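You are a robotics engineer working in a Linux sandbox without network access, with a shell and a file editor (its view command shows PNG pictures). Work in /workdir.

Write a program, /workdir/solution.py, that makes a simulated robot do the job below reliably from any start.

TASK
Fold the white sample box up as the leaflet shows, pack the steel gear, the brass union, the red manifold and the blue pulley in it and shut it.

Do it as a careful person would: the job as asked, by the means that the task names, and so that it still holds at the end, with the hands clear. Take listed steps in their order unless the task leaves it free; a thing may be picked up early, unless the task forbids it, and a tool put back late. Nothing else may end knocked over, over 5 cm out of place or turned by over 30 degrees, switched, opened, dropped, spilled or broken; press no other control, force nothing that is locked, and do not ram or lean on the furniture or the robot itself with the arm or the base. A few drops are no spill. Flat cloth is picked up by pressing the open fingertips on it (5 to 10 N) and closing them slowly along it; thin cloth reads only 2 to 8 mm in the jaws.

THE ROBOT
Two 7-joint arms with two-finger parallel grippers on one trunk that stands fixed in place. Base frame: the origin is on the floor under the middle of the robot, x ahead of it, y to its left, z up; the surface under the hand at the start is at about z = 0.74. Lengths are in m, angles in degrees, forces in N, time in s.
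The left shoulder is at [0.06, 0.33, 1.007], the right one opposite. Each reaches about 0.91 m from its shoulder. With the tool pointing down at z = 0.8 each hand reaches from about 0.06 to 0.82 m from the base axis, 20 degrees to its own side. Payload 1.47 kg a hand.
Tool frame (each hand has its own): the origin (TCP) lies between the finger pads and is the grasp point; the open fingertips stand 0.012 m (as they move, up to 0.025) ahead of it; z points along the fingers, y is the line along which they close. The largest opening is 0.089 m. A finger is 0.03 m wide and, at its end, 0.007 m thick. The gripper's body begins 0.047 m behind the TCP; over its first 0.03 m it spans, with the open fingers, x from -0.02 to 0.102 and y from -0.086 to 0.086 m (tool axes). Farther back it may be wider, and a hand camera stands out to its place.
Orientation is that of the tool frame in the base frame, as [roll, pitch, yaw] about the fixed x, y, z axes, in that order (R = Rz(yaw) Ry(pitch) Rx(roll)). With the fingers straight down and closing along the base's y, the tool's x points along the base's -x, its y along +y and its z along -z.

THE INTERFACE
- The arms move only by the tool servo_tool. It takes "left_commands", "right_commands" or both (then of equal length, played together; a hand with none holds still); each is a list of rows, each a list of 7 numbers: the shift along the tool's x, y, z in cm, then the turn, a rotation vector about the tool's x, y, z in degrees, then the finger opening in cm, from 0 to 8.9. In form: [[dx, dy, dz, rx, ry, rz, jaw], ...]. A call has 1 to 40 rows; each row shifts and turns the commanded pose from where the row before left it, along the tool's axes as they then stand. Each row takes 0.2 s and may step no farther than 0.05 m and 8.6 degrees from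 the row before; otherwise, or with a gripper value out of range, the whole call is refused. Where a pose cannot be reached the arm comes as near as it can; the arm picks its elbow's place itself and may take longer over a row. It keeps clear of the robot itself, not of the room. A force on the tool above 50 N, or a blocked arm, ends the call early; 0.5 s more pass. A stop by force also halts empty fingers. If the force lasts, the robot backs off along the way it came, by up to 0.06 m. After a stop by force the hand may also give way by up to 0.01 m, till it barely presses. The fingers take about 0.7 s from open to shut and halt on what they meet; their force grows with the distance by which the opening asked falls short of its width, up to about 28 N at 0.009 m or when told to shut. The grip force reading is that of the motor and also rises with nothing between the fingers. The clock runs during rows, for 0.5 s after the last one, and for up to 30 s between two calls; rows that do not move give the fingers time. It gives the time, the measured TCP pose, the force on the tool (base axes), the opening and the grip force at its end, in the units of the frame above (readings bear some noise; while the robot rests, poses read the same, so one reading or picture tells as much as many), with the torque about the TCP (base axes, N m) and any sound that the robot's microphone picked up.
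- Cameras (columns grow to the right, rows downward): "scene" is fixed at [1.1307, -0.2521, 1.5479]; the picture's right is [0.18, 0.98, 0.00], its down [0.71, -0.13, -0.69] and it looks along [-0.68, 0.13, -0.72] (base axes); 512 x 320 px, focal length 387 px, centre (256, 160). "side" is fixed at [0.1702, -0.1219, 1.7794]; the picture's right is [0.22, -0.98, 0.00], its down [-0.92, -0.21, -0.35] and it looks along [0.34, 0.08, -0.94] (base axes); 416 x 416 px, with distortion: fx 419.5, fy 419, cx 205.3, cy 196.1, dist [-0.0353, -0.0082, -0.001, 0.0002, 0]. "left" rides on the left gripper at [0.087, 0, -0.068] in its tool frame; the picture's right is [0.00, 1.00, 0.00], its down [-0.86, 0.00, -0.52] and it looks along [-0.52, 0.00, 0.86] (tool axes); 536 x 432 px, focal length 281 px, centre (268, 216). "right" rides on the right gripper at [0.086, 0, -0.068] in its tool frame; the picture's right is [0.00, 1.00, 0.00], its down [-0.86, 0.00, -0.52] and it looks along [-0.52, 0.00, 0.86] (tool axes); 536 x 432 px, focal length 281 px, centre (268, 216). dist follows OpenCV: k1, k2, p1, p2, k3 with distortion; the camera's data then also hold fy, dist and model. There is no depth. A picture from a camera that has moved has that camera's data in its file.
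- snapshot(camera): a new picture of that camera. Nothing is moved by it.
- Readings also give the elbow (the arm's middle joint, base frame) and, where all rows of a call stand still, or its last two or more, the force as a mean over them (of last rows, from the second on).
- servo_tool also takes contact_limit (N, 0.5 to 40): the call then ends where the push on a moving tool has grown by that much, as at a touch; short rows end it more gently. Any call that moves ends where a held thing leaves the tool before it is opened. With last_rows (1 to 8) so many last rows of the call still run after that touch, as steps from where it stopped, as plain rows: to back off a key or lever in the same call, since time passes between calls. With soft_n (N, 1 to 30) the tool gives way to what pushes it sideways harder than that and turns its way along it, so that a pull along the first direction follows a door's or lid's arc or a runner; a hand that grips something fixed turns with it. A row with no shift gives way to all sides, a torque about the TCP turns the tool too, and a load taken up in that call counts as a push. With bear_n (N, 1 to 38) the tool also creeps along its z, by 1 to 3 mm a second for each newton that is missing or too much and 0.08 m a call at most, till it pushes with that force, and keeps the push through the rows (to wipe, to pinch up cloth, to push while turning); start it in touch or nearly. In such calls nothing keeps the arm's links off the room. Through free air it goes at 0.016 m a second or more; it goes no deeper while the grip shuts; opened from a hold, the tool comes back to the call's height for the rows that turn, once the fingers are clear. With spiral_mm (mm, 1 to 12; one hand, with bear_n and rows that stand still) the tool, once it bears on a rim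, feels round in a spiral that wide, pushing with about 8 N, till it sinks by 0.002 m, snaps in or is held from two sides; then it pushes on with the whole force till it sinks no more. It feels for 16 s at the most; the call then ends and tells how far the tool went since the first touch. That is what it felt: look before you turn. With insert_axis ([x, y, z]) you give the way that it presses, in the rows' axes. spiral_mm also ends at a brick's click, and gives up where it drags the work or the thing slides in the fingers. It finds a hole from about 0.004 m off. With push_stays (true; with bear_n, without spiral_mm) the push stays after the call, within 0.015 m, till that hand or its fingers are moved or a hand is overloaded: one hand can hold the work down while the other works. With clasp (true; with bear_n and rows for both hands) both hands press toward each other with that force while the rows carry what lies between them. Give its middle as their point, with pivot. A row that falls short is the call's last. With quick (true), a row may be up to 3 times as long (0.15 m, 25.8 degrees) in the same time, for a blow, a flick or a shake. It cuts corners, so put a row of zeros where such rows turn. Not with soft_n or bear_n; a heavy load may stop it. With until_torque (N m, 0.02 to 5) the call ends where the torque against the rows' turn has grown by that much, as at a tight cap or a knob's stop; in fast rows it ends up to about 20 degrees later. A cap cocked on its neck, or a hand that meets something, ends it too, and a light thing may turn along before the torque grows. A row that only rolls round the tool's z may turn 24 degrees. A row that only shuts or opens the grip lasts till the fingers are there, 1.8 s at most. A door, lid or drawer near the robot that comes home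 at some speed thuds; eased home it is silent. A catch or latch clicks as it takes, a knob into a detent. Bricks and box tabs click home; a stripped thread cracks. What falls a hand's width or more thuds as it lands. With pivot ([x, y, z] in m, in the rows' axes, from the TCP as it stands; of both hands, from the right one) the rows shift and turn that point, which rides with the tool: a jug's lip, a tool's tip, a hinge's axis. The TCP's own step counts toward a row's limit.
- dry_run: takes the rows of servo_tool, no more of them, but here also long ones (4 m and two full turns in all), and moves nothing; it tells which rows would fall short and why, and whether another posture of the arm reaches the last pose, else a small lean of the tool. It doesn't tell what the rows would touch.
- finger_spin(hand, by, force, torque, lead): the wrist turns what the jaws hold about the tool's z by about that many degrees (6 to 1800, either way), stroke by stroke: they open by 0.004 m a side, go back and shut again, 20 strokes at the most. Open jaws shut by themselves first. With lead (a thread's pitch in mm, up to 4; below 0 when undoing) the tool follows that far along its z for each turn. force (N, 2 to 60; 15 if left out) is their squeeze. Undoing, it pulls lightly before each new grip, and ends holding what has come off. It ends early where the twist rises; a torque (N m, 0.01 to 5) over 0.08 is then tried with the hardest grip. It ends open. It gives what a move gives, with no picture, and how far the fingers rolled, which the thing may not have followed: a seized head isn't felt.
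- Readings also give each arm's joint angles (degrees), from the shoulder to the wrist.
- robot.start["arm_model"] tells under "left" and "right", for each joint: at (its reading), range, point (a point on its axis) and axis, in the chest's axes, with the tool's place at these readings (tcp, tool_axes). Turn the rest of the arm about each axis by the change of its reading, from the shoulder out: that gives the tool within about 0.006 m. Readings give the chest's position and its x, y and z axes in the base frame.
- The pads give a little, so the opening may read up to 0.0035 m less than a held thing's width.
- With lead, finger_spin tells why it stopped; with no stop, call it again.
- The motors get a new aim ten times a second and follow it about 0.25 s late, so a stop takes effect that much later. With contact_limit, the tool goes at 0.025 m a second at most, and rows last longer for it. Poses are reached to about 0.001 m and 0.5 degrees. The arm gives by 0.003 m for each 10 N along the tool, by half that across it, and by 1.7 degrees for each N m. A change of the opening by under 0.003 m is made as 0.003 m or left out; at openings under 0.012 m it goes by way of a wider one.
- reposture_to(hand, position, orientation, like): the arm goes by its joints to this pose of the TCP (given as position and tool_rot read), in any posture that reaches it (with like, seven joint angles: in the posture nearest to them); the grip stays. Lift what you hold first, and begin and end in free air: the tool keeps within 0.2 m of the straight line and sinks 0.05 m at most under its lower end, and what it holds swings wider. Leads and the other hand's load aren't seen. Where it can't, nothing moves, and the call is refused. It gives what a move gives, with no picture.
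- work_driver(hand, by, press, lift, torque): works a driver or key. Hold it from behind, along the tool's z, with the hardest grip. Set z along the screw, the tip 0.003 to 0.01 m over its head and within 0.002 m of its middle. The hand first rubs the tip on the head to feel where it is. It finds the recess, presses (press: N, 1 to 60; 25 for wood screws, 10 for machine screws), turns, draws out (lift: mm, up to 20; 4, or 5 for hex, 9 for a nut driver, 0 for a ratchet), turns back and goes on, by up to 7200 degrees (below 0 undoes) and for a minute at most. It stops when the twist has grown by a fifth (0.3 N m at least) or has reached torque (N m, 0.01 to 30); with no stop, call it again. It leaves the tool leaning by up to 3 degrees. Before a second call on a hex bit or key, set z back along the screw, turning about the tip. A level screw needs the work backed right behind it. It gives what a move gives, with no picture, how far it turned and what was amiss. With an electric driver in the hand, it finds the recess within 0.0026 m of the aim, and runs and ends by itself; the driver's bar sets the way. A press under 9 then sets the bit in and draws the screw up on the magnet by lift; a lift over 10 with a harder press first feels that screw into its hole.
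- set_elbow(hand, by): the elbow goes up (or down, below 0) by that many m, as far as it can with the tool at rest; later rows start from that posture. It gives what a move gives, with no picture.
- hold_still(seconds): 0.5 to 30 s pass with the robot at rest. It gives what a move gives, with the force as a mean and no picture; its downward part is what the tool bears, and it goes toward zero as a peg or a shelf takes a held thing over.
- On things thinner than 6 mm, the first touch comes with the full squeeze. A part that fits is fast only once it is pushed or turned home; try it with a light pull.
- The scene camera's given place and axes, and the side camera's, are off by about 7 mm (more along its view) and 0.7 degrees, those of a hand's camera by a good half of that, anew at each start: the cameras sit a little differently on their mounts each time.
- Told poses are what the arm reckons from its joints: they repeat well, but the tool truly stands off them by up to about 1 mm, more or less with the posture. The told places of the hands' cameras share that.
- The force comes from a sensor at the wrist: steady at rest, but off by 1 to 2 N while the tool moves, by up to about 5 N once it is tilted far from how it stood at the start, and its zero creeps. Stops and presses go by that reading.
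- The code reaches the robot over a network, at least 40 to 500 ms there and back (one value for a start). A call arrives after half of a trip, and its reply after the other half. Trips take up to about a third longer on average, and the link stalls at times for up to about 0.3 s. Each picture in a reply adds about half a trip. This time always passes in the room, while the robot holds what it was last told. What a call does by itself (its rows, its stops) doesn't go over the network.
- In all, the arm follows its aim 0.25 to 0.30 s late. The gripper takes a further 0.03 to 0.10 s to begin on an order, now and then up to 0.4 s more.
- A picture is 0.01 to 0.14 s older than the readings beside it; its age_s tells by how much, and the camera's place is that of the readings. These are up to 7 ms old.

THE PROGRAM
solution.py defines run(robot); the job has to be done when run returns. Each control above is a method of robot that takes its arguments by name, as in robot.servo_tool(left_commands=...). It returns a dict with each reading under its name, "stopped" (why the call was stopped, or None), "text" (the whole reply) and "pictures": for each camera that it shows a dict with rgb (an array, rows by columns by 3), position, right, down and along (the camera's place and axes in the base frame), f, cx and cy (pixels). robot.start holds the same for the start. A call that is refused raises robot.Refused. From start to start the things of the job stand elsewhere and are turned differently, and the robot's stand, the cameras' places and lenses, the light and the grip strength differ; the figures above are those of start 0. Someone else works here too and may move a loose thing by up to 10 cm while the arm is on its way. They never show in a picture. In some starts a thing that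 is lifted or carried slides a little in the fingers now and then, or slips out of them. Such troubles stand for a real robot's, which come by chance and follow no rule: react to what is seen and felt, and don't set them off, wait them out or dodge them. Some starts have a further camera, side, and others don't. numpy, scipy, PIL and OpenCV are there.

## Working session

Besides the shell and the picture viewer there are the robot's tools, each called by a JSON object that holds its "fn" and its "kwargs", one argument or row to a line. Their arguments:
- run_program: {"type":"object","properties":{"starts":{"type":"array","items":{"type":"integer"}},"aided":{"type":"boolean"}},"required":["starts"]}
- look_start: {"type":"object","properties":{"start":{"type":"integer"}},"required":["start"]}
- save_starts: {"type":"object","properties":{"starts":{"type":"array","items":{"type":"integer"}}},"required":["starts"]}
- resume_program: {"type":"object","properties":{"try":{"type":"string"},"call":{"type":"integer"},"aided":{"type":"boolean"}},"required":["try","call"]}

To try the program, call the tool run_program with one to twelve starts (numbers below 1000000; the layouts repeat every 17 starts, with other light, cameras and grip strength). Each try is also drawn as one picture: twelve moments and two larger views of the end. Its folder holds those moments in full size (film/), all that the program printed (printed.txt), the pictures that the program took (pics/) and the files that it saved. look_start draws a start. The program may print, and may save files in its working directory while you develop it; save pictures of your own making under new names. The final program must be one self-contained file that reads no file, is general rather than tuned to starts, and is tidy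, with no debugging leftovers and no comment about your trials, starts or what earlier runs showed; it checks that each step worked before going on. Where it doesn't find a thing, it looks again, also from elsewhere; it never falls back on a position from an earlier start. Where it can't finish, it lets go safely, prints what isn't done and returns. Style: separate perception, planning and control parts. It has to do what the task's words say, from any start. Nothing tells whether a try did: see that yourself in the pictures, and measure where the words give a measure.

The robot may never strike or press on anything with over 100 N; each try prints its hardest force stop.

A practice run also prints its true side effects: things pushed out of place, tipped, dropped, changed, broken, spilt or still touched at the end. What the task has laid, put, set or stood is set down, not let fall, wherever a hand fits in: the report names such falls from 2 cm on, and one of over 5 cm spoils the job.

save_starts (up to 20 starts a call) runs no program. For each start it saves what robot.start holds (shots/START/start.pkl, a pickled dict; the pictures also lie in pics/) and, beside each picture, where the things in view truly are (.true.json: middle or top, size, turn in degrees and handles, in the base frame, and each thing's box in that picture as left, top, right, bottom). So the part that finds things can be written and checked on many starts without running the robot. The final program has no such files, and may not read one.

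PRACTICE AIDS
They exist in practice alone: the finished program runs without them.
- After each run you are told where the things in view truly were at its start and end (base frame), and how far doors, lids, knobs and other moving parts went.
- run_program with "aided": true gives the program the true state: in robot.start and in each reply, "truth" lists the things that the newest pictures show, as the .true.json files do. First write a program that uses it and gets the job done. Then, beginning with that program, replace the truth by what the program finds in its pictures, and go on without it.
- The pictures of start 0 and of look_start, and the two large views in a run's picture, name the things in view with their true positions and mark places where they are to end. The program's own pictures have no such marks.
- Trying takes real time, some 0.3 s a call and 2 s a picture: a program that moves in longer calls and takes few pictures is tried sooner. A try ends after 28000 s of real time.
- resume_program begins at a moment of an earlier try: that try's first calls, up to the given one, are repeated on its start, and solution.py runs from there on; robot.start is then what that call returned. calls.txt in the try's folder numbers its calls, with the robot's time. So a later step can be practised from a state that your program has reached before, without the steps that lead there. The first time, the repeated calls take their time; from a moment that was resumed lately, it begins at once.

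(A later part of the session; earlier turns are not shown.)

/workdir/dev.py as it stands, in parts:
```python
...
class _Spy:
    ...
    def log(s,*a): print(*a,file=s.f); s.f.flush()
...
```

View /workdir/runs/041_start0/film.png

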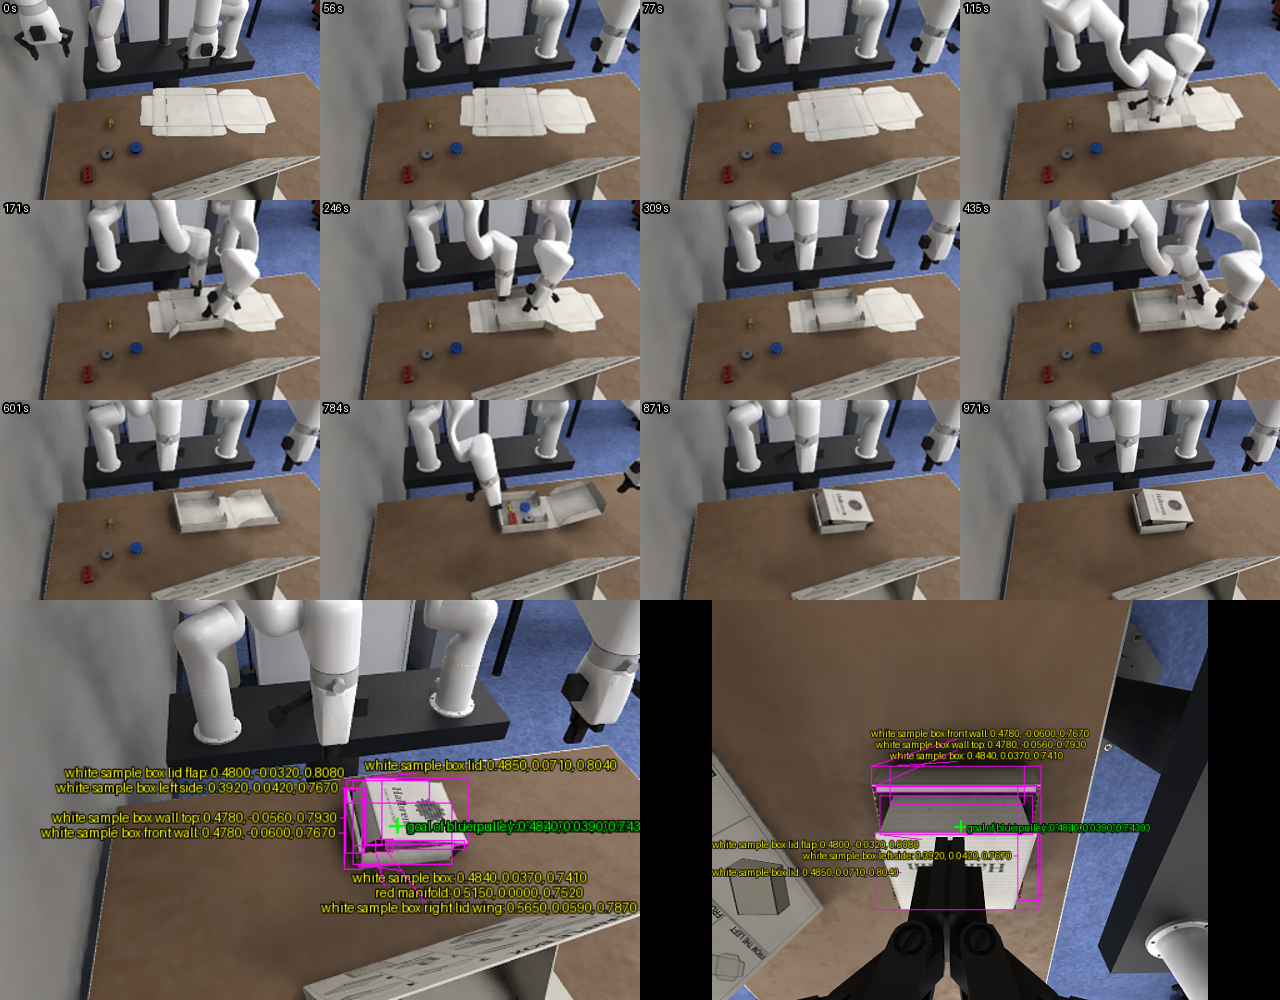

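```bash
cd /workdir && cat > tools/lg.sh <<'EOF'
#!/bin/bash
# lg.sh run from to [width]: compact log lines
awk -v a=$2 -v b=$3 '{ if ($1+0>0) n=$1+0; if (n>=a && n<=b) print }' /workdir/runs/$1/log.txt | sed -E 's/STOP stopped in row [0-9]+ \((left|right) hand\): the force on the tool changed.*/TOUCH/; s/ [a-zA-Z]+~-?[0-9]+//g; s/ o[0-9-]+ s([2-9][0-9])//g' | grep -v ' snap ' | cut -c1-${4:-200}
EOF
chmod +x tools/lg.sh; tools/lg.sh 041_start0 316 335; echo; tools/lg.sh 041_start0 398 424
```

```text
   agreement 0.83
317 610 hold<lift_lid  |r [0.7 -93.7 64.3] F[0.4 -0.2 0.3] w0 | 480 42 -4.0 fS=90 NS=90 FW=89 WT=89 fFE=90 NFE=90 IW=90 F=61 NW=93 
318 612 touch<hold_down  |r [0.5 -94.3 54.2] F[0.4 -0.2 0.4] w0 | 480 43 -4.0 fS=90 NS=90 FW=89 WT=89 fFE=90 NFE=90 IW=90 F=61 NW=93 TOUCH
319 613 bear<hold_down  |r [0.6 -93.5 53.9] F[-1.3 -0.9 8.7] w0 | 481 43 -4.0 fS=90 NS=90 FW=90 WT=89 fFE=90 NFE=90 IW=90 F=61 NW=93 
320 614 bear<hold_down  |r [0.6 -93.0 53.7] F[-3.1 -1.2 13.7] w0 | 481 43 -4.0 fS=90 NS=90 FW=90 WT=89 fFE=90 NFE=90 IW=90 F=61 NW=93 
321 615 bear<hold_down  |r [0.5 -93.5 53.7] F[0.4 -0.1 11.8] w0 | 481 43 -4.0 fS=90 NS=90 FW=89 WT=89 fFE=90 NFE=90 IW=90 F=61 NW=93 
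322 616 bear<hold_down  |r [0.5 -93.5 53.7] F[-0.5 -1.2 13.9] w0 | 481 43 -4.0 fS=90 NS=90 FW=90 WT=89 fFE=90 NFE=90 IW=90 F=61 NW=93 
323 618 hold_down<hold  |r [0.6 -93.4 53.7] F[-1.4 -1.8 15.8] w0 | 481 43 -4.0 fS=90 NS=90 FW=90 WT=89 fFE=90 NFE=90 IW=90 F=61 NW=93 
324 620 lift_lid<repeat  |l [-1.6 340.8 21.2] F[-0.6 0.1 0.7] w30 | 481 43 -4.0 fS=90 FW=90 WT=89 fFE=90 NFE=90 IW=90 F=61 fW=97 NW=93 
325 622 lift_lid<repeat  |l [-1.0 339.6 21.4] F[-1.6 -0.9 2.9] w3 | 481 44 -4.0 fS=90 FW=90 WT=89 fFE=90 NFE=90 IW=90 F=66 fW=97 NW=93 
326 629 lift_lid<repeat  |l [-1.4 202.3 223.1] F[-0.0 0.4 0.2] w3 | 481 44 -4.0 fS=90 FW=90 WT=89 fFE=90 NFE=90 IW=90 F=60 L=35 fW=97 NW=93 
327 633 lift_lid<repeat  |l [-1.0 313.3 114.5] F[-1.1 -2.0 -0.6] w3 | 481 45 -4.0 fS=90 FW=90 WT=89 fFE=90 NFE=90 IW=90 F=64 L=13 fW=97 NW=93 
328 635 lift_lid<repeat  |l [-1.5 313.8 184.2] F[-0.2 -0.4 0.0] w40 | 481 45 -4.0 fS=90 NS=90 FW=89 WT=89 fFE=90 NFE=90 IW=90 F=61 L=12 NW=93 
329 636 bear<let_go  |r [1.4 -94.2 53.6] F[-0.8 -0.3 15.1] w0 | 481 45 -4.0 fS=90 NS=90 FW=89 WT=89 fFE=90 NFE=90 IW=90 F=61 L=12 NW=93 
330 638 let_go<lift_lid  |r [0.4 -95.1 103.7] F[0.4 -0.2 0.4] w0 | 481 45 -4.0 fS=90 NS=90 FW=89 WT=89 fFE=90 NFE=90 IW=90 F=61 L=12 NW=93 
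331 643 travel<views_from  |l [-0.8 321.6 218.1] F[-0.5 -0.3 0.3] w0 |r [0.2 -145.9 217.3] F[0.4 0.0 0.4] w0 | 481 45 -4.0 NS=90 FW=89 WT=89 fFE=90 NFE=90 IW=90 F=61 L=12 fW=97 NW=93 
   agreement 0.92
## look 482 44 -4.0 err 1.0 -0.7 -0.0 FW 90/89 WT 93/89 IW 88/90 BW 8/~-0 L 9/12 F 53/61 fS 90/~90 fW 96/97 fBE 78/~83 fFE 84/90 NS 90/90 NW 92/93 NBE 79/~84 NFE 84/90
334 645 travel<park_left  |l [0.9 358.7 239.9] F[-0.8 -0.3 0.1] w0 | 481 45 -4.0 NS=90 FW=89 WT=89 fFE=90 NFE=90 IW=90 F=61 L=12 fW=97 NW=93 
335 650 travel<pick_up  |r [161.5 -387.4 93.5] F[0.1 -0.2 0.2] w73 | 481 45 -4.0 BW=7 FW=89 fBE=83 WT=89 fFE=90 IW=90 F=61 L=12 fW=97 NW=93 

   agreement 0.47
400 776 hold<swing_lid_up  |r [2.3 -94.4 64.4] F[0.7 0.0 0.7] w0 | 481 45 -4.0 fS=90 NS=90 FW=89 fBE=83 WT=89 fFE=90 NFE=90 IW=90 F=61 L=12 
401 778 touch<hold_down  |r [1.0 -93.7 54.2] F[0.3 -0.5 1.2] w0 | 482 45 -4.0 fS=90 NS=90 FW=90 fBE=83 NBE=84 WT=89 fFE=90 NFE=90 IW=90 F=61 TOUCH
402 779 bear<hold_down  |r [1.0 -93.0 53.8] F[-2.5 -1.2 9.5] w0 | 482 45 -4.0 fS=90 NS=90 FW=90 fBE=83 NBE=84 WT=89 fFE=90 NFE=90 IW=90 F=61 
403 780 bear<hold_down  |r [1.1 -93.0 53.7] F[-2.2 -1.2 12.4] w0 | 482 45 -4.0 fS=90 NS=90 FW=90 fBE=83 NBE=84 WT=89 fFE=90 NFE=90 IW=90 F=61 
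404 781 bear<hold_down  |r [1.0 -93.0 53.7] F[-1.5 -1.4 13.7] w0 | 482 45 -4.0 fS=90 NS=90 FW=90 fBE=83 NBE=84 WT=89 fFE=90 NFE=90 IW=90 F=61 
405 782 bear<hold_down  |r [0.9 -93.7 53.8] F[0.1 -0.2 14.4] w0 | 482 45 -4.0 fS=90 NS=90 FW=90 fBE=83 NBE=84 WT=89 fFE=90 NFE=90 IW=90 F=61 
406 784 hold_down<hold  |r [0.9 -93.7 53.7] F[-0.7 -0.4 16.3] w0 | 482 45 -4.0 fS=90 NS=90 FW=90 fBE=83 NBE=84 WT=89 fFE=90 NFE=90 IW=90 F=61 
407 787 swing_lid_up<repeat  |l [-0.9 378.1 13.3] F[-0.5 -0.1 0.2] w0 | 482 45 -4.0 fS=90 NS=90 FW=89 WT=89 fFE=90 NFE=90 IW=90 F=61 L=12 fW=97 
408 795 swing_lid_up<repeat  |l [2.0 41.9 157.1] F[0.2 1.4 3.6] w0 | 482 45 -4.0 fS=89 FW=89 WT=89 fFE=90 NFE=90 IW=90 F=61 L=71 fW=101 NW=100 
409 796 bear<let_go  |r [0.9 -93.8 53.8] F[0.3 0.2 14.3] w0 | 482 45 -4.0 fS=89 FW=89 WT=89 fFE=90 NFE=90 IW=90 F=61 L=71 fW=101 NW=100 
410 798 let_go<swing_lid_up  |r [0.4 -94.8 73.0] F[0.4 -0.1 0.4] w0 | 482 45 -4.0 fS=89 FW=89 WT=89 fFE=90 NFE=90 IW=90 F=61 L=71 fW=101 NW=100 
411 799 shut_lid<repeat  |r [0.6 -154.5 83.3] F[0.2 0.1 0.6] w0 | 482 45 -4.0 BW=58 FW=89 WT=89 fFE=90 NFE=90 IW=90 F=61 L=71 fW=101 NW=100 
412 803 shut_lid<repeat  |l [1.5 -9.2 98.8] F[0.1 0.2 1.2] w0 | 482 45 -4.0 fS=89 FW=89 WT=89 fFE=90 NFE=90 IW=90 F=61 L=93 fW=103 NW=101 
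413 807 shut_lid<repeat  |r [0.5 -98.2 62.7] F[0.3 0.0 0.6] w0 | 482 45 -4.0 fS=89 FW=89 WT=89 fFE=90 NFE=90 IW=90 F=62 L=94 fW=103 NW=101 
414 810 shut_lid<repeat  |l [2.0 -13.8 79.0] F[-4.9 4.9 17.0] w0 | 484 42 -4.0 fS=89 FW=89 WT=89 fFE=90 NFE=90 IW=90 F=60 L=104 fW=108 NW=108 
415 812 shut_lid<repeat  |r [-0.9 -151.1 76.6] F[0.5 0.0 0.6] w0 | 484 42 -4.0 fS=89 FW=89 WT=89 fFE=90 NFE=90 IW=90 F=58 L=105 fW=108 NW=108 
416 813 shut_lid<repeat  |l [2.5 -10.0 75.7] F[-4.0 6.5 21.2] w0 | 485 38 -4.0 fS=89 FW=89 WT=89 fFE=90 NFE=90 IW=90 F=52 L=110 fW=112 NW=112 
417 814 shut_lid<repeat  |l [0.3 -11.6 78.4] F[-0.7 -0.4 0.0] w0 | 483 37 -3.0 NS=89 FW=89 WT=89 fFE=90 NFE=90 IW=90 F=51 L=111 fW=112 NW=112 
418 816 shut_lid<repeat  |l [0.5 38.3 178.9] F[-0.5 -0.6 0.0] w0 | 483 37 -3.0 BW=58 FW=89 WT=89 fFE=90 NFE=90 IW=90 F=51 L=111 fW=112 NW=112 
419 820 travel<views_from  |l [4.6 328.7 217.0] F[-0.9 -0.6 0.2] w0 |r [-2.5 -135.6 218.0] F[0.4 0.0 0.4] w0 | 483 37 -3.0 NS=89 FW=89 WT=89 fFE=90 NFE=90 IW=90 F=51 L=111 fW=112 NW=112 
   agreement 0.87
## look 484 37 -3.3 err 0.8 -0.4 -0.3 FW 89/89 WT 93/89 IW 88/90 BW 59/~58 L 111/111 F 59/51 fS 91/~89 fW 96/112 fBE 77/~83 fFE 85/90 NS 91/89 NW 91/112 NBE 78/~84 NFE 85/90
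422 825 travel<hover  |l [3.9 532.7 114.2] F[-0.4 -0.6 0.3] w0 |r [-0.5 -203.1 119.8] F[0.3 -0.1 0.6] w0 | 483 37 -3.0 fS=89 NS=89 FW=89 WT=89 fFE=90 NFE=90 IW=90 F=51 L=111 fW=112 
423 827 travel<hover  |l [3.0 423.4 93.8] F[-0.6 -0.2 0.1] w0 |r [-0.5 -93.6 100.8] F[0.3 -0.2 0.6] w0 | 483 37 -3.0 fS=89 NS=89 FW=89 WT=89 fFE=90 NFE=90 IW=90 F=51 L=111 NW=112 
```

```bash
cd /workdir && grep -E '^##|MOVED' runs/041_start5/log.txt | cut -c1-200; grep -n "def lift_lid" -A28 steps1.py; grep -n "def shut" -A45 steps1.py
```

```text
## parts gear [-0.3, 0.7] 0 fit 0.95; union [0.5, -0.0] -2 fit 0.79; manifold [-0.6, 0.5] -0 fit 0.92; pulley [-0.5, 0.3] 0 fit 0.93;
## look 558 53 -26.0 err -0.9 -1.1 0.0 
## spot [0.47 0.04 0.74] 0 edge 0.356 {'right': np.float32(-0.464), 'left': np.float32(0.76000005)}
## look 558 53 -26.0 err -0.8 -0.6 -0.0 
   MOVED white sample box [0.559, 0.054, 0.741] [0.493, 0.045, 0.741] -26.0 -8.0
## look 490 45 -6.7 err 0.3 -0.1 0.3 
## look 477 41 -2.5 err -0.4 -0.7 -0.5 
## folding the far side: the pad slid off the edge of the far side
## look 477 40 -2.9 err 0.2 -0.9 0.1 fS -1/~0 fBE 1/~0 fFE -0/0
## folding the far side: the pad slid off the edge of the far side
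## look 477 40 -3.1 err 0.1 -0.8 -0.1 fS -0/~0 fBE 0/~0 fFE -0/0
## folding the far side: the pad slid off the edge of the far side
## look 477 39 -3.8 err 0.1 -0.4 0.2 fS -1/~0 fBE 0/~0 fFE -1/0
## look 475 38 -5.2 err -0.0 -1.0 -0.2 fS 96/95 fBE -40/~-40 fFE -41/-40
## look 477 38 -4.7 err 0.1 -0.8 0.3 fS 95/95 fBE -40/~-40 fFE -41/-40 NS 90/94 NBE -36/~-39 NFE -38/-39
## look 477 38 -4.8 err -0.5 -0.8 0.2 fS 88/87 fBE -40/~-40 fFE 79/86 NS 86/86 NBE -38/~-39 NFE 81/88
## look 478 39 -4.8 err -0.1 -0.0 0.2 fS 88/88 fBE 80/~83 fFE 79/86 NS 88/87 NBE 84/~84 NFE 81/88
## look 479 37 -5.0 err -0.5 -0.6 0.0 FW 91/90 WT -0/94 IW -0/85 fS 90/90 fBE 79/~83 fFE 85/90 NS 91/90 NBE 84/~84 NFE 86/90
## look 480 40 -4.6 err -0.6 -0.2 -0.6 FW 98/90 WT 1/94 IW 1/85 fS 90/~90 fW 98/97 fBE 80/~83 fFE 86/90 NS 90/90 NBE 84/~84 NFE 85/90
## folding the near wing: stopped in row 2 (right hand): the arm was blocked (hand on something outside); the commanded pose is now the measured one
## look 485 43 -4.5 err -2.0 -0.9 0.5 FW 97/90 WT 1/94 IW 1/85 fS 89/90 fW 98/97 fBE 80/~83 fFE 85/90 NS 93/~90 NW 98/92 NBE 84/~84 NFE 87/90
## look 488 46 -4.9 err -1.2 -0.2 0.1 FW 97/90 WT 1/94 IW 1/85 F 60/60 fS 90/~90 fW 97/97 fBE 80/~83 fFE 85/90 NS 91/90 NW 94/92 NBE 84/~84 NFE 86/90
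## look 489 47 -4.7 err -1.1 0.4 0.3 FW 101/90 WT 1/94 IW 1/85 BW 6/~-0 L 10/13 F 54/60 fS 90/~90 fW 97/97 fBE 80/~83 fFE 85/90 NS 91/90 NW 93/92 NBE 84/~84 NFE 85/90
## parts union [0.5, -0.0] -2 fit 0.79; manifold [-0.6, 0.5] -0 fit 0.92; pulley [-0.5, 0.3] 0 fit 0.93; gear [0.3, 0.6] 0 fit 0.91;
## parts manifold [0.4, -0.2] -1 fit 0.90; pulley [-0.5, 0.3] 0 fit 0.93; gear [-0.5, -0.7] 0 fit 0.91; union [0.8, 0.1] -0 fit 0.82;
## parts pulley [-0.5, 0.3] 0 fit 0.93; gear [-0.5, -0.7] 0 fit 0.91; union [1.1, -0.5] -1 fit 0.82; manifold [0.7, -0.2] -1 fit 0.93;
## parts gear [-0.5, -0.7] 0 fit 0.91; union [1.1, -0.5] -1 fit 0.82; manifold [-0.1, -0.5] 0 fit 0.93; pulley [-1.0, -0.2] 0 fit 0.96;
## look 489 47 -4.7 err -1.0 -0.0 0.3 FW 107/90 WT 2/94 IW 1/85 BW 6/~4 L 10/13 F 54/60 fS 90/~90 fW 96/97 fBE 80/~83 fFE 85/90 NS 91/90 NW 93/92 NBE 84/~84 NFE 85/90
## shutting the lid: the box has been moved
## look 489 47 -4.7 err -1.0 -0.1 0.3 FW 112/90 WT 2/94 IW 1/85 BW 4/~4 L 14/13 F 60/60 fS 90/~90 fW 97/97 fBE 80/~83 fFE 85/90 NS 91/90 NW 93/92 NBE 84/~84 NFE 86/90
## look 492 45 -4.5 err -0.2 -0.8 -0.5 FW 118/90 WT 4/83 IW 2/96 BW 15/~4 L 77/76 F 60/60 fS 90/~88 fW 97/97 fBE 80/~83 fFE 86/90 NS 90/89 NW 93/92 NBE 84/~154 NFE 84/90
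## look 492 45 -4.5 err 0.2 -1.0 -0.5 FW 125/90 WT 6/79 IW 4/100 BW 15/~17 L 80/78 F 60/60 fS 90/~89 fW 97/97 fBE 80/~103 fFE 86/90 NS 89/88 NW 93/92 NBE 84/~154 NFE 86/90
## shutting the lid: the box has been moved
## look 492 45 -4.5 err -0.0 -1.1 -0.5 FW 131/90 WT 8/79 IW 6/100 BW 15/~17 L 80/78 F 60/60 fS 89/~88 fW 97/97 fBE 80/~104 fFE 86/90 NS 90/88 NW 93/92 NBE 84/~104 NFE 86/90
## Stopped: shutting the lid did not work. Not done: shutting the lid.
## t 993 calls 554 real 1470 NS=88 NFE=90 NBE~104 FW=90 BW~17 WT=79 IW=100 fS~88 NW=92 fFE=90 L=78 F=60 fW=97 fBE~104
251:def shut(b):
252-    T=b.T; A=(-0.015,0,0); R=lean(90,90,25); RR=lean(-90,-90,15); S=lambda t:b.show(t,['left'])
253-    def G(a,l,r,gap=0):
254-        p=HB+0.0507*u(a)+r*u(a+l)+(0.0015+gap)*nrm(a+l)
255-        return T(p+(0.025*R[:,2] if a+l<60 else 0),R,0,A)
256-    b.go(left=[T([0,0.39,0.2],R,0,A),T([0,0.365,0.02],R,0,A)])
257-    b.go(left=[G(*k) for k in ((10,0,.183),(15,4,.183),(20,8,.183),(28,12,.183),(36,14,.183),(44,15,.18))],step=0.015,settle=1); S('push')
258-    b.go(left=[G(*k) for k in ((54,15,.16),(64,15,.15),(74,15,.14),(84,15,.135),(90,20,.13),(90,32,.13))],step=0.015,settle=1); S('push')
259-    unhold(b,'right',0.02); b.go(right=T([0,-0.14,0.087],RR,0,A)); b.frame()
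260-    b.go(left=[G(90,l,0.13) for l in (40,48,56,62,66)],step=0.01,settle=1); S('push')
261-    b.snap('scene','right'); S=b.show
262-    for f in (50,60,70,80,90,100):
263-        p=HB+0.0507*Z+0.183*u(158)+0.044*u(158+f)+0.0015*nrm(158+f)
264-        b.go(right=T(p+0.012*RR[:,2],RR,0,A),step=0.005,settle=1); S('flap %d'%f)
265-    b.go(right=T([0,-0.0835,0.066],RR,0,A),step=0.005,settle=1); S('flap')
266-    for l in (70,73,76,79):
267-        b.go(left=G(90,l,0.13),step=0.005,settle=1); S('push %d'%l)
268-    b.go(right=T([0,-0.14,0.08],RR,0,A)); S('away'); S=lambda t:b.show(t,['left'])
269-    for l in (82,84,86,88,90,91,92,93,94):
270-        b.go(left=G(90,l,0.13),step=0.005,settle=1); S('push %d'%l)
271-        if b.F('left')[2]>10: break
272-    b.rel('left',[0,0,0.015],settle=1); S('up')
273-    b.rel('left',[0,0.05,0.1],settle=1); S('up')
274-    for k in range(3): b.last=b.r.hold_still(seconds=20); S('wait')
275-    b.snap('scene','right')
```

```bash
cd /workdir && sed -n 205,250p steps1.py; ls runs; cut -c1-200 runs/038_start0/printed.txt | tail -70
```

```text
    for a in (5,15,30,45,55):
        b.go(left=G(a,0,pull=0.001),step=0.015,settle=1); S('lift %d'%a)
    b.go(left=[G(a,0) for a in (45,35,28)],step=0.015,settle=1); S('lower')
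    b.go(left=[G(28,0.03),G(28,0.03,0.08)]); S('free')
def lid_push(b):
    T=b.T; A=(-0.015,0,0); R=lean(90,90,25); S=lambda t:b.show(t,['left'])
    def G(a,l,r,gap=0):
        p=HB+0.0507*u(a)+r*u(a+l)+(0.0015+gap)*nrm(a+l)
        return T(p+(0.025*R[:,2] if a+l<60 else 0),R,0,A)
    b.go(left=[T([0,0.3,0.25],R,0,A),T([0,0.37,0.2],R,0,A),T([0,0.345,0.02],R,0,A)])
    for a,l,r in ((10,0,.183),(15,4,.183),(20,8,.183),(28,12,.183),(36,14,.183),(44,15,.18),(54,15,.16),(64,15,.15),(74,15,.14),(84,15,.135),(90,20,.13),(90,32,.13)):
        b.go(left=G(a,l,r),step=0.015,settle=1); S('push %d %d'%(a,l))
    b.snap('scene')
    unhold(b,'right',0.02); b.rel('right',[0,-0.08,0.02]); b.frame()
    for a,l,r in ((90,40,.13),(90,48,.13),(90,56,.13),(90,64,.13),(90,72,.13)):
        b.go(left=G(a,l,r),step=0.01,settle=1); S('push %d %d'%(a,l))
    b.snap('scene','right')
    for a,l,r in ((90,76,.13),(90,80,.13),(90,84,.13),(90,88,.13),(90,90,.13),(90,92,.13)):
        b.go(left=G(a,l,r),step=0.005,settle=1); S('push %d %d'%(a,l))
        if b.F('left')[2]>15: break
    b.snap('scene','right')
    b.last=b.r.hold_still(seconds=10)
    for k in range(4): b.rel('left',[0,0,0.015],settle=1); S('up')

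def halffold(b,h,heading,H,o,L,top=105):
    T=b.T; G=pad(heading,o,12,0.05); r1=L-0.011
    def tip(a,r=r1):
        u=o*cos(a)+Z*sin(a); n=-o*sin(a)+Z*cos(a)
        if a<80: return H+L*u-0.0015*n+0.010*G[0][:,2]
        return H+r*u-0.0015*n
    p=H+o*(L+0.011)
    b.go(**{h:[T([p[0],p[1],0.06],*G),T([p[0],p[1],0.003],*G)]}); b.show('behind',[h])
    b.go(**{h:[T(tip(a)-0.003*o,*G) for a in (15,25,35,50,65)]+[T(tip(a),*G) for a in (80,90,100,top)]},settle=2,step=0.01); b.show('over',[h])
    b.go(**{h:[T(tip(a),*G) for a in (90,70,50)]+[T(tip(45)+[0,0,0.05],*G)]}); b.show('free',[h])

def lid_up(b,f=60):
    T=b.T; RH=lean(-90,-90,15); S=lambda t:b.show(t,['left'])
    def G(a,J,depth=0.021,pull=0.0):
        return T(HB+(0.2337+pull)*u(a)+depth*u(a+f),lean(0,-90,a+f-90),J)
    b.go(right=[T([0,-0.093,0.1],RH),T([0,-0.093,0.062],RH)],left=[G(0,0.03,0.08,0.003),G(0,0.028,pull=0.003)])
    hold(b,'right',15); b.show('held')
    b.go(left=G(0,0.0),settle=3); S('pinched')
    for a in (5,15,30,45,60):
        b.go(left=G(a,0,pull=0.002),step=0.015,settle=1); S('lift %d'%a)
    b.go(left=[G(a,0) for a in (45,35,25)],step=0.015,settle=1); S('lower')
    b.go(left=[G(22,0.04),G(22,0.04,0.08)]); S('free')
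002_start2
003_start0
004_start0
005_start0
006_start0
007_start0
008_start0
009_start0
010_start0
011_start0
012_start0
013_start0
014_start0
015_start0
016_start0
017_start0
018_start0
019_start0
020_start0
021_start0
022_start0
023_start0
024_start0
025_start0
026_start0
027_start0
028_start0
029_start0
030_start0
031_start0
032_start0
033_start0
034_start0
035_start0
036_start0
037_start0
038_start0
040_start15
040_start4
040_start5
040_start9
041_start0
041_start5
held t 553.7 |l [ -0.4 344.   20.1] F[ 0.1 -0.1  0.2] w28 |r [  0.4 -92.6  54. ] F[-1.1 -0.2 15.6] w0 | [0.481, 0.03, 0.741] -3.0 0 LBE=84 LFf=52 RBE=83 
pinched t 555.3 |l [ -0.4 341.7  20.2] F[-0.1  1.9  0.6] w3 | [0.481, 0.03, 0.741] -3.0 0 LBE=84 LFf=60 RBE=83 
lift 5 t 556.6 |l [ -0.3 339.4  41.5] F[ 0.5 -2.2  0.1] w3 | [0.481, 0.03, 0.741] -3.0 0 LBE=84 L=3 LFf=59 RBE=83 
lift 15 t 558.3 |l [ -0.5 329.1  82.5] F[-0.2 -3.2 -1.6] w3 | [0.481, 0.031, 0.742] -3.0 0 LBE=84 L=7 LFf=58 RBE=83 
lift 30 t 560.3 |l [ -0.6 300.4 140.2] F[ 0.1 -1.5 -1.7] w3 | [0.481, 0.031, 0.743] -3.0 1 LBE=84 L=12 LFf=57 RBE=83 
lift 45 t 562.2 |l [ -0.3 258.3 188.3] F[ 0.7 -0.7 -1.7] w3 | [0.481, 0.031, 0.744] -3.0 1 LBE=85 L=19 LFf=57 RBE=84 
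lift 60 t 564.2 |l [ -0.6 204.4 224.2] F[-2.  -0.2 -1.5] w3 | [0.481, 0.031, 0.743] -3.0 1 LBE=87 L=17 LFf=56 RBE=86 
lower t 567.7 |l [  0.2 310.8 122.4] F[1.2 0.4 0.9] w3 | [0.481, 0.031, 0.741] -3.0 0 LBE=84 L=8 LFf=58 RBE=83 
free t 569.2 |l [  0.1 325.4 169.4] F[-0.2 -0.3  0.6] w40 | [0.481, 0.031, 0.741] -3.0 0 LBE=84 L=4 LFf=52 RBE=83 
push t 579.2 |l [ -0.1 231.2 162.6] F[-0.7  0.3 -0.5] w0 | [0.481, 0.031, 0.741] -3.0 0 BW=44 LBE~84 L=16 LFf=52 RBE=86 
push t 583.5 |l [ -0.2  43.1 158. ] F[-0.3  1.   0.3] w0 | [0.481, 0.031, 0.741] -3.0 0 BW=90 LBE=90 L=31 LFf=52 RBE~86 
push t 589.9 |l [ -0.2  -6.8 101.9] F[-0.4  0.9  0.9] w0 | [0.481, 0.031, 0.741] -3.0 0 BW=90 LBE=90 L=65 LFf=52 RBE~90 
flap 50 t 592.8 |l [ -0.3  -7.3 101.4] F[-0.8 -0.1  1.3] w0 |r [   0.  -124.2   86. ] F[ 0.2 -0.1  0.3] w0 | [0.481, 0.031, 0.741] -3.0 0 BW=90 LBE=90 L=65 LFf=52 RBE=90 
flap 60 t 594.1 |l [ -0.3  -7.3 101.4] F[-0.5 -0.4  1.1] w0 |r [  -0.3 -120.1   79.6] F[ 0.3 -0.1  0.3] w0 | [0.481, 0.031, 0.741] -3.0 0 BW=90 LBE=90 L=65 LFf=52 RBE=90 
flap 70 t 595.5 |l [ -0.3  -7.  101.5] F[-0.8  0.4  1.6] w0 |r [   0.5 -114.8   74. ] F[ 0.3 -1.1  0.2] w0 | [0.481, 0.031, 0.741] -3.0 0 BW=90 LBE=90 L=65 LFf=53 RBE=90 
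flap 80 t 596.8 |l [ -0.2  -6.4 102.2] F[-1.4  2.   2.7] w0 |r [   0.2 -110.    69.5] F[ 0.9 -2.3  0.5] w0 | [0.481, 0.031, 0.741] -3.0 0 BW=90 LBE=90 L=65 LFf=64 RBE=90 
flap 90 t 598.1 |l [ -0.5  -5.8 102.4] F[-2.3  3.   4.2] w0 |r [  -0.1 -104.2   64.2] F[ 1.6 -3.5  0.1] w0 | [0.481, 0.031, 0.741] -3.0 0 BW=90 LBE=90 L=65 LFf=75 RBE=90 
flap 100 t 599.5 |l [ -0.2  -5.9 103. ] F[-2.8  4.   5.4] w0 |r [ -0.6 -97.1  61. ] F[ 0.8 -4.1  0.5] w0 | [0.481, 0.031, 0.741] -3.0 0 BW=90 LBE=90 L=65 LFf=87 RBE=90 
flap t 600.6 |l [ -0.1  -6.4 102.6] F[-2.1  2.9  4.6] w0 |r [ -0.9 -99.   61.5] F[ 0.1 -2.8  0.4] w0 | [0.481, 0.031, 0.741] -3.0 0 BW=90 LBE=90 L=65 LFf=85 RBE=90 
push 70 t 601.9 |l [ 0.1 -9.8 95.3] F[-2.4  2.3  5.4] w0 |r [ -0.9 -99.4  61.2] F[ 0.5 -3.2  0.5] w0 | [0.482, 0.031, 0.741] -3.0 0 BW=90 LBE=90 L=69 LFf=96 RBE=90 
push 73 t 603.3 |l [  0.6 -12.   87.6] F[0.1 1.5 3.2] w0 |r [ -0.1 -98.7  62.3] F[ 0.1 -2.7  0.4] w0 | [0.482, 0.031, 0.741] -3.0 0 BW=90 LBE=90 L=74 LFf=102 RBE=90 
push 76 t 604.6 |l [  0.6 -13.6  81.6] F[-0.4  2.6  4.2] w0 |r [  0.2 -99.4  62.4] F[ 0.3 -3.6  0.3] w0 | [0.482, 0.031, 0.741] -3.0 0 BW=90 LBE=90 L=78 LFf=101 RBE=90 
push 79 t 605.9 |l [  0.5 -14.7  76.1] F[-0.8  3.8  5.5] w0 |r [   0.2 -100.4   61.3] F[ 0.2 -4.7  0.3] w0 | [0.482, 0.031, 0.741] -3.0 0 BW=89 LBE=90 L=82 LFf=97 RBE=90 
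away t 607.1 |l [ -0.9 -16.7  73.3] F[-0.   0.7  1.8] w0 |r [  -0.2 -153.8   77.2] F[ 0.4 -0.4  0.4] w0 | [0.482, 0.031, 0.741] -3.0 0 BW=87 LBE=89 L=86 LFf=91 RBE=89 
push 82 t 608.4 |l [ -0.9 -17.6  66.8] F[-0.2  0.5  1.9] w0 | [0.482, 0.031, 0.741] -3.0 0 BW=87 LBE=89 L=89 LFf=90 RBE=89 
push 84 t 609.7 |l [ -0.9 -18.7  62.2] F[-0.2  0.8  1.6] w0 | [0.482, 0.031, 0.741] -3.0 0 BW=88 LBE=89 L=92 LFf=88 RBE=89 
push 86 t 610.8 |l [ -0.9 -18.7  57.5] F[ 0.2 -0.1  1.5] w0 | [0.482, 0.031, 0.741] -3.0 0 BW=88 LBE=90 L=94 LFf=86 RBE=90 
push 88 t 611.9 |l [ -1.1 -18.7  56.4] F[-2.7  1.   7.6] w0 | [0.482, 0.031, 0.741] -3.0 0 BW=88 LBE=90 L=94 LFf=85 RBE=90 
push 90 t 613.0 |l [ -1.1 -20.1  56.2] F[-6.4  2.2 16.2] w0 | [0.482, 0.031, 0.741] -3.0 0 BW=89 LBE=90 L=93 LFf=87 RBE=90 
up t 614.2 |l [ -1.  -18.9  63. ] F[-0.4 -0.   0.5] w0 | [0.482, 0.031, 0.741] -3.0 0 BW=88 LBE=90 L=94 LFf=85 RBE=90 
up t 616.1 |l [ -0.1  31.  163.5] F[-0.4 -0.   0.5] w0 | [0.482, 0.031, 0.741] -3.0 0 BW=88 LBE=90 L=94 LFf=85 RBE=90 
wait t 636.7 |l [ -0.2  30.9 163.3] F[-0.3 -0.   0.4] w0 | [0.482, 0.031, 0.741] -3.0 0 BW=88 LBE=90 L=94 LFf=85 RBE=90 
wait t 657.4 |l [ -0.2  30.9 163.3] F[-0.4 -0.3  0.7] w0 | [0.482, 0.031, 0.741] -3.0 0 BW=88 LBE=90 L=94 LFf=85 RBE=90 
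wait t 678.1 |l [ -0.2  30.9 163.3] F[-0.4  0.1  0.3] w0 | [0.482, 0.031, 0.741] -3.0 0 BW=88 LBE=90 L=94 LFf=85 RBE=90 
```

```bash
cd /workdir && tools/lg.sh 041_start0 250 276 190; echo; grep -n "pry" runs/041_start5/log.txt | head -44 | sed -E 's/STOP stopped in row [0-9]+ \((left|right) hand\): the force on the tool changed.*/TOUCH/; s/^[0-9]+://' | cut -c1-130
```

```text
   agreement 0.97
251 490 hold<crease  |r [26.9 214.1 14.9] F[0.2 -0.2 0.5] w0 | 471 36 -4.0 fS=90 NS=90 fBE=83 NBE=84 IW=90 fW=97 
252 491 touch<hold_down  |r [27.2 214.0 6.3] F[0.1 -0.4 1.0] w0 | 471 36 -4.0 fS=90 NS=90 fBE=83 NBE=84 IW=90 fW=97 TOUCH
253 492 bear<hold_down  |r [27.1 213.3 5.2] F[-1.7 -2.4 8.4] w0 | 473 38 -4.0 fS=90 NS=90 fBE=83 NBE=84 IW=90 fW=97 
254 494 bear<hold_down  |r [27.2 213.4 4.7] F[-3.5 -5.1 18.0] w0 | 473 38 -4.0 fS=90 NS=90 fBE=83 NBE=84 IW=90 fW=97 
255 495 bear<hold_down  |r [26.8 213.7 4.2] F[2.5 1.1 20.7] w0 | 473 38 -4.0 fS=90 NS=90 fBE=83 NBE=84 IW=90 fW=97 
256 496 bear<hold_down  |r [26.7 213.8 4.1] F[0.8 -4.4 27.9] w0 | 473 38 -4.0 fS=90 NS=90 fBE=83 NBE=84 IW=90 fW=97 
257 498 hold_down<hold  |r [26.8 213.8 3.9] F[-1.8 -8.1 33.7] w0 | 473 38 -4.0 fS=90 NS=90 fBE=83 NBE=84 IW=90 fW=97 
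258 499 pry<crease  |l [-118.4 246.8 11.1] F[-0.5 0.1 -0.1] w50 o0 s14 | 473 38 -4.0 fS=90 NS=90 fBE=83 NBE=84 IW=90 fW=97 
259 501 touch<pry  |l [-118.1 246.5 4.4] F[-0.8 -1.2 1.8] w50 o0 s14 | 473 38 -4.0 fS=90 NS=90 fBE=83 NBE=84 IW=90 fW=97 TOUCH
260 502 pry<crease  |l [-106.1 247.1 4.3] F[-4.0 -2.2 3.5] w50 o0 s16 | 473 38 -4.0 fS=90 NS=90 fBE=83 NBE=84 IW=90 fW=97 
261 504 pry<crease  |l [-104.9 247.3 4.0] F[-10.5 -1.3 2.7] w52 o0 s17 | 473 38 -4.0 fS=90 NS=90 fBE=83 NBE=84 IW=90 fW=97 
262 505 pry<crease  |l [-103.0 247.4 3.8] F[-14.3 0.7 1.7] w52 o0 s18 | 474 39 -4.0 fS=90 NS=90 fBE=83 NBE=84 IW=90 fW=97 
263 506 pry<crease  |l [-102.9 247.6 3.7] F[-15.4 1.8 0.6] w52 o0 s18 | 475 39 -4.0 fS=90 NS=90 fBE=83 NBE=84 IW=90 fW=97 
264 507 pry<crease  |l [-102.4 247.7 4.0] F[-15.9 3.1 0.4] w52 o0 s18 | 475 39 -4.0 fS=90 NS=90 fBE=83 NBE=84 IW=90 fW=97 
265 509 pry<crease  |l [-102.6 247.6 7.5] F[-15.8 2.8 -0.6] w52 o0 s18 | 476 39 -4.0 fS=90 NS=90 fBE=83 NBE=84 IW=90 fW=97 NW=5 
266 510 pry<crease  |l [-101.4 248.1 12.0] F[-16.2 2.8 -1.0] w52 o0 s19 | 476 39 -4.0 fS=90 NS=90 fBE=83 NBE=84 IW=90 fW=97 NW=11 
267 512 pry<crease  |l [-99.3 247.9 18.3] F[-17.5 3.3 0.7] w53 o0 s19 | 477 39 -4.0 fS=90 NS=90 fBE=83 NBE=84 IW=90 fW=97 NW=20 
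268 513 pry<crease  |l [-95.4 247.7 25.9] F[-19.4 1.8 5.2] w54 | 478 39 -4.0 fS=90 NS=90 fBE=83 NBE=84 IW=90 fW=97 NW=31 
269 515 pry<crease  |l [-89.3 247.8 33.3] F[-19.2 3.7 11.1] w54 | 478 39 -4.0 fS=90 NS=90 fBE=83 NBE=84 IW=90 fW=97 NW=44 
270 517 pry<crease  |l [-99.1 249.1 67.5] F[-0.5 -0.2 -0.1] w50 o0 s19 | 478 39 -4.0 fS=90 NS=90 fBE=83 NBE=84 IW=90 fW=97 NW=18 
271 518 overfold<crease  |l [-121.6 277.1 6.6] F[-1.9 1.5 4.4] w50 o0 s11 | 478 39 -4.0 fS=90 NS=90 fBE=83 NBE=84 IW=90 fW=97 NW=18 
272 522 overfold<crease  |l [-47.9 276.7 17.2] F[-2.9 -1.1 4.3] w25 | 478 39 -4.0 fS=90 NS=90 fBE=83 NBE=84 IW=90 fW=97 NW=155 
273 533 wait<overfold  | 478 39 -4.0 fS=90 NS=90 fBE=83 NBE=84 IW=90 fW=97 NW=156 
274 536 overfold<crease  |l [-89.5 276.9 95.3] F[-0.5 -0.4 -0.2] w24 o0 s19 | 478 39 -4.0 fS=90 NS=90 fBE=83 NBE=84 IW=90 fW=97 NW=93 
275 537 bear<let_go  |r [28.8 213.7 5.2] F[-0.7 -0.4 2.6] w0 | 478 39 -4.0 fS=90 NS=90 fBE=83 NBE=84 IW=90 fW=97 NW=93 STOP stopped in row 2 (right hand): the arm was blocked (hand on someth
## folding the near wing: stopped in row 2 (right hand): the arm was blocked (hand on something outside); the commanded pose is now the measured one
276 538 withdraw<withdraw  |l [-89.2 276.9 131.0] F[-0.5 -0.1 -0.1] w24 | 478 39 -4.0 fS=90 NS=90 fBE=83 NBE=84 IW=90 fW=97 NW=93 

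58 117 pry<crease  |r [125.4 20.5 11.8] F[-0.0 0.1 0.1] w50 o166 s50 | 478 41 -3.0  
59 119 touch<pry  |r [125.0 20.5 4.4] F[-0.2 0.4 0.1] w50 o166 s50 | 478 41 -3.0  TOUCH
60 120 pry<crease  |r [113.8 20.6 6.6] F[1.5 0.1 2.3] w50 o166 s49 | 478 41 -3.0  
61 122 pry<crease  |r [106.8 20.8 6.9] F[1.6 -0.0 2.2] w50 o165 s49 | 478 41 -3.0  
62 123 pry<crease  |r [97.9 20.5 7.2] F[1.0 0.2 1.8] w50 o165 s49 | 479 41 -3.0  
63 124 pry<crease  |r [91.0 21.3 7.3] F[-0.1 0.2 -0.1] w50 o165 s48 | 479 40 -3.0  
64 126 pry<crease  |r [83.5 21.9 7.2] F[-0.2 0.4 -0.1] w50 o165 s48 | 479 40 -3.0  
65 128 pry<crease  |r [82.7 21.6 13.8] F[-0.0 0.2 -0.2] w50 o164 s48 | 479 40 -3.0  
66 129 pry<crease  |r [93.7 20.5 66.7] F[-0.1 0.4 -0.6] w50 o159 s48 | 479 40 -3.0  
84 154 pry<crease  |r [124.0 19.5 11.2] F[-0.1 0.3 -0.4] w50 o167 s50 | 478 41 -3.0  
85 155 touch<pry  |r [123.9 20.4 4.4] F[-0.0 0.3 0.1] w50 o168 s50 | 478 40 -3.0  TOUCH
86 157 pry<crease  |r [115.1 20.0 6.6] F[1.8 0.2 2.7] w51 o167 s50 | 478 40 -3.0  
87 158 pry<crease  |r [106.9 21.1 7.0] F[1.3 0.3 2.4] w51 o167 s50 | 478 40 -3.0  
88 159 pry<crease  |r [99.0 20.9 7.3] F[0.8 0.2 1.6] w51 o167 s50 | 478 40 -3.0  
89 161 pry<crease  |r [91.9 20.2 7.3] F[-0.1 0.3 0.2] w50 o166 s49 | 478 40 -3.0  
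90 162 pry<crease  |r [84.8 20.4 8.1] F[0.1 0.4 -0.2] w50 o166 s49 | 478 40 -3.0  
91 163 pry<crease  |r [84.8 20.3 14.8] F[-0.2 0.3 0.0] w50 o165 s49 | 478 40 -3.0  
92 164 pry<crease  |r [95.1 20.2 67.9] F[0.1 0.1 -0.5] w50 o160 s49 | 478 40 -3.0  
110 191 pry<crease  |r [124.3 21.9 13.0] F[-0.4 0.1 -0.3] w51 o168 s51 | 479 39 -3.0  
111 193 touch<pry  |r [124.9 21.8 4.5] F[-0.3 0.4 -0.1] w51 o169 s51 | 479 39 -3.0  TOUCH
112 194 pry<crease  |r [116.4 21.2 6.7] F[5.6 1.6 -0.4] w52 o168 s51 | 479 39 -3.0 fS=3 
113 196 pry<crease  |r [115.1 20.5 8.8] F[14.0 3.4 -0.6] w53 o168 s50 | 479 39 -3.0 fS=5 
114 197 pry<crease  |r [104.4 24.6 6.7] F[1.5 0.5 3.1] w51 o169 s50 | 478 39 -4.0  
115 198 pry<crease  |r [96.5 23.3 7.0] F[1.4 -0.1 2.6] w51 o168 s50 | 478 39 -4.0  
116 199 pry<crease  |r [89.0 22.9 7.3] F[0.4 0.1 1.3] w51 o168 s50 | 478 39 -4.0  
117 200 pry<crease  |r [88.3 22.7 14.0] F[-0.4 0.4 0.1] w51 o167 s50 | 478 39 -4.0  
118 203 pry<crease  |r [98.9 23.2 66.8] F[-0.2 0.1 -0.3] w51 o162 s50 | 478 39 -4.0  
137 230 pry<crease  |r [125.8 20.8 11.3] F[-0.3 -0.2 -0.8] w50 o168 s51 | 478 39 -4.0  
138 232 touch<pry  |r [124.7 20.5 4.3] F[-0.5 -0.0 0.1] w50 o169 s51 | 478 39 -4.0  TOUCH
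139 233 pry<crease  |r [117.0 21.2 5.7] F[5.2 2.0 -0.1] w51 o168 s51 | 478 38 -4.0 fS=2 
140 234 pry<crease  |r [115.2 20.5 8.7] F[12.4 3.7 -0.7] w52 o168 s50 | 478 38 -4.0 fS=6 
141 235 pry<crease  |r [114.9 19.2 8.9] F[14.5 2.1 0.3] w52 o168 s50 | 477 38 -4.0 fS=6 
142 237 pry<crease  |r [114.8 21.0 10.7] F[16.9 2.9 0.1] w53 o167 s50 | 476 38 -5.0 fS=8 
143 238 pry<crease  |r [113.7 20.8 14.7] F[15.7 2.7 -0.3] w53 o167 s50 | 476 38 -5.0 fS=12 
144 240 pry<crease  |r [111.9 20.8 21.1] F[15.5 2.8 0.3] w53 o166 s50 | 476 38 -5.0 fS=20 
145 241 pry<crease  |r [107.4 20.7 30.1] F[14.9 0.6 3.0] w53 o166 s50 | 476 38 -5.0 fS=31 
146 242 pry<crease  |r [100.9 20.7 38.1] F[13.8 -0.0 6.7] w53 o164 s49 | 476 38 -5.0 fS=43 
147 244 pry<crease  |r [95.0 20.7 43.3] F[13.1 -0.3 9.7] w53 o163 s49 | 476 38 -5.0 fS=52 
148 245 pry<crease  |r [106.4 21.2 68.8] F[-0.6 0.4 -0.4] w50 o161 s50 | 476 38 -5.0 fS=23 
177 300 pry<crease  |r [-127.6 19.4 11.6] F[-0.7 0.3 0.1] w50 o175 s17 | 476 38 -5.0 fS=95 fFE=-40 fBE=-40 
178 302 touch<pry  |r [-127.8 19.7 0.6] F[-0.6 0.3 0.4] w50 o182 s16 | 476 38 -5.0 fS=95 fFE=-40 fBE=-40 
179 302 pry<crease  |r [-127.8 19.6 0.8] F[-0.7 0.0 0.3] w50 o182 s16 | 476 38 -5.0 fS=95 fFE=-40 fBE=-40 
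180 304 pry<crease  |r [-116.6 19.8 1.1] F[-4.0 -0.5 0.8] w51 o181 s18 | 476 38 -5.0 fS=95 fFE=-40 fBE=-40 
181 305 pry<crease  |r [-115.6 20.1 1.0] F[-12.1 -2.1 2.4] w52 o181 s20 | 476 38 -5.0 fS=95 fFE=-40 fBE=-40 
```

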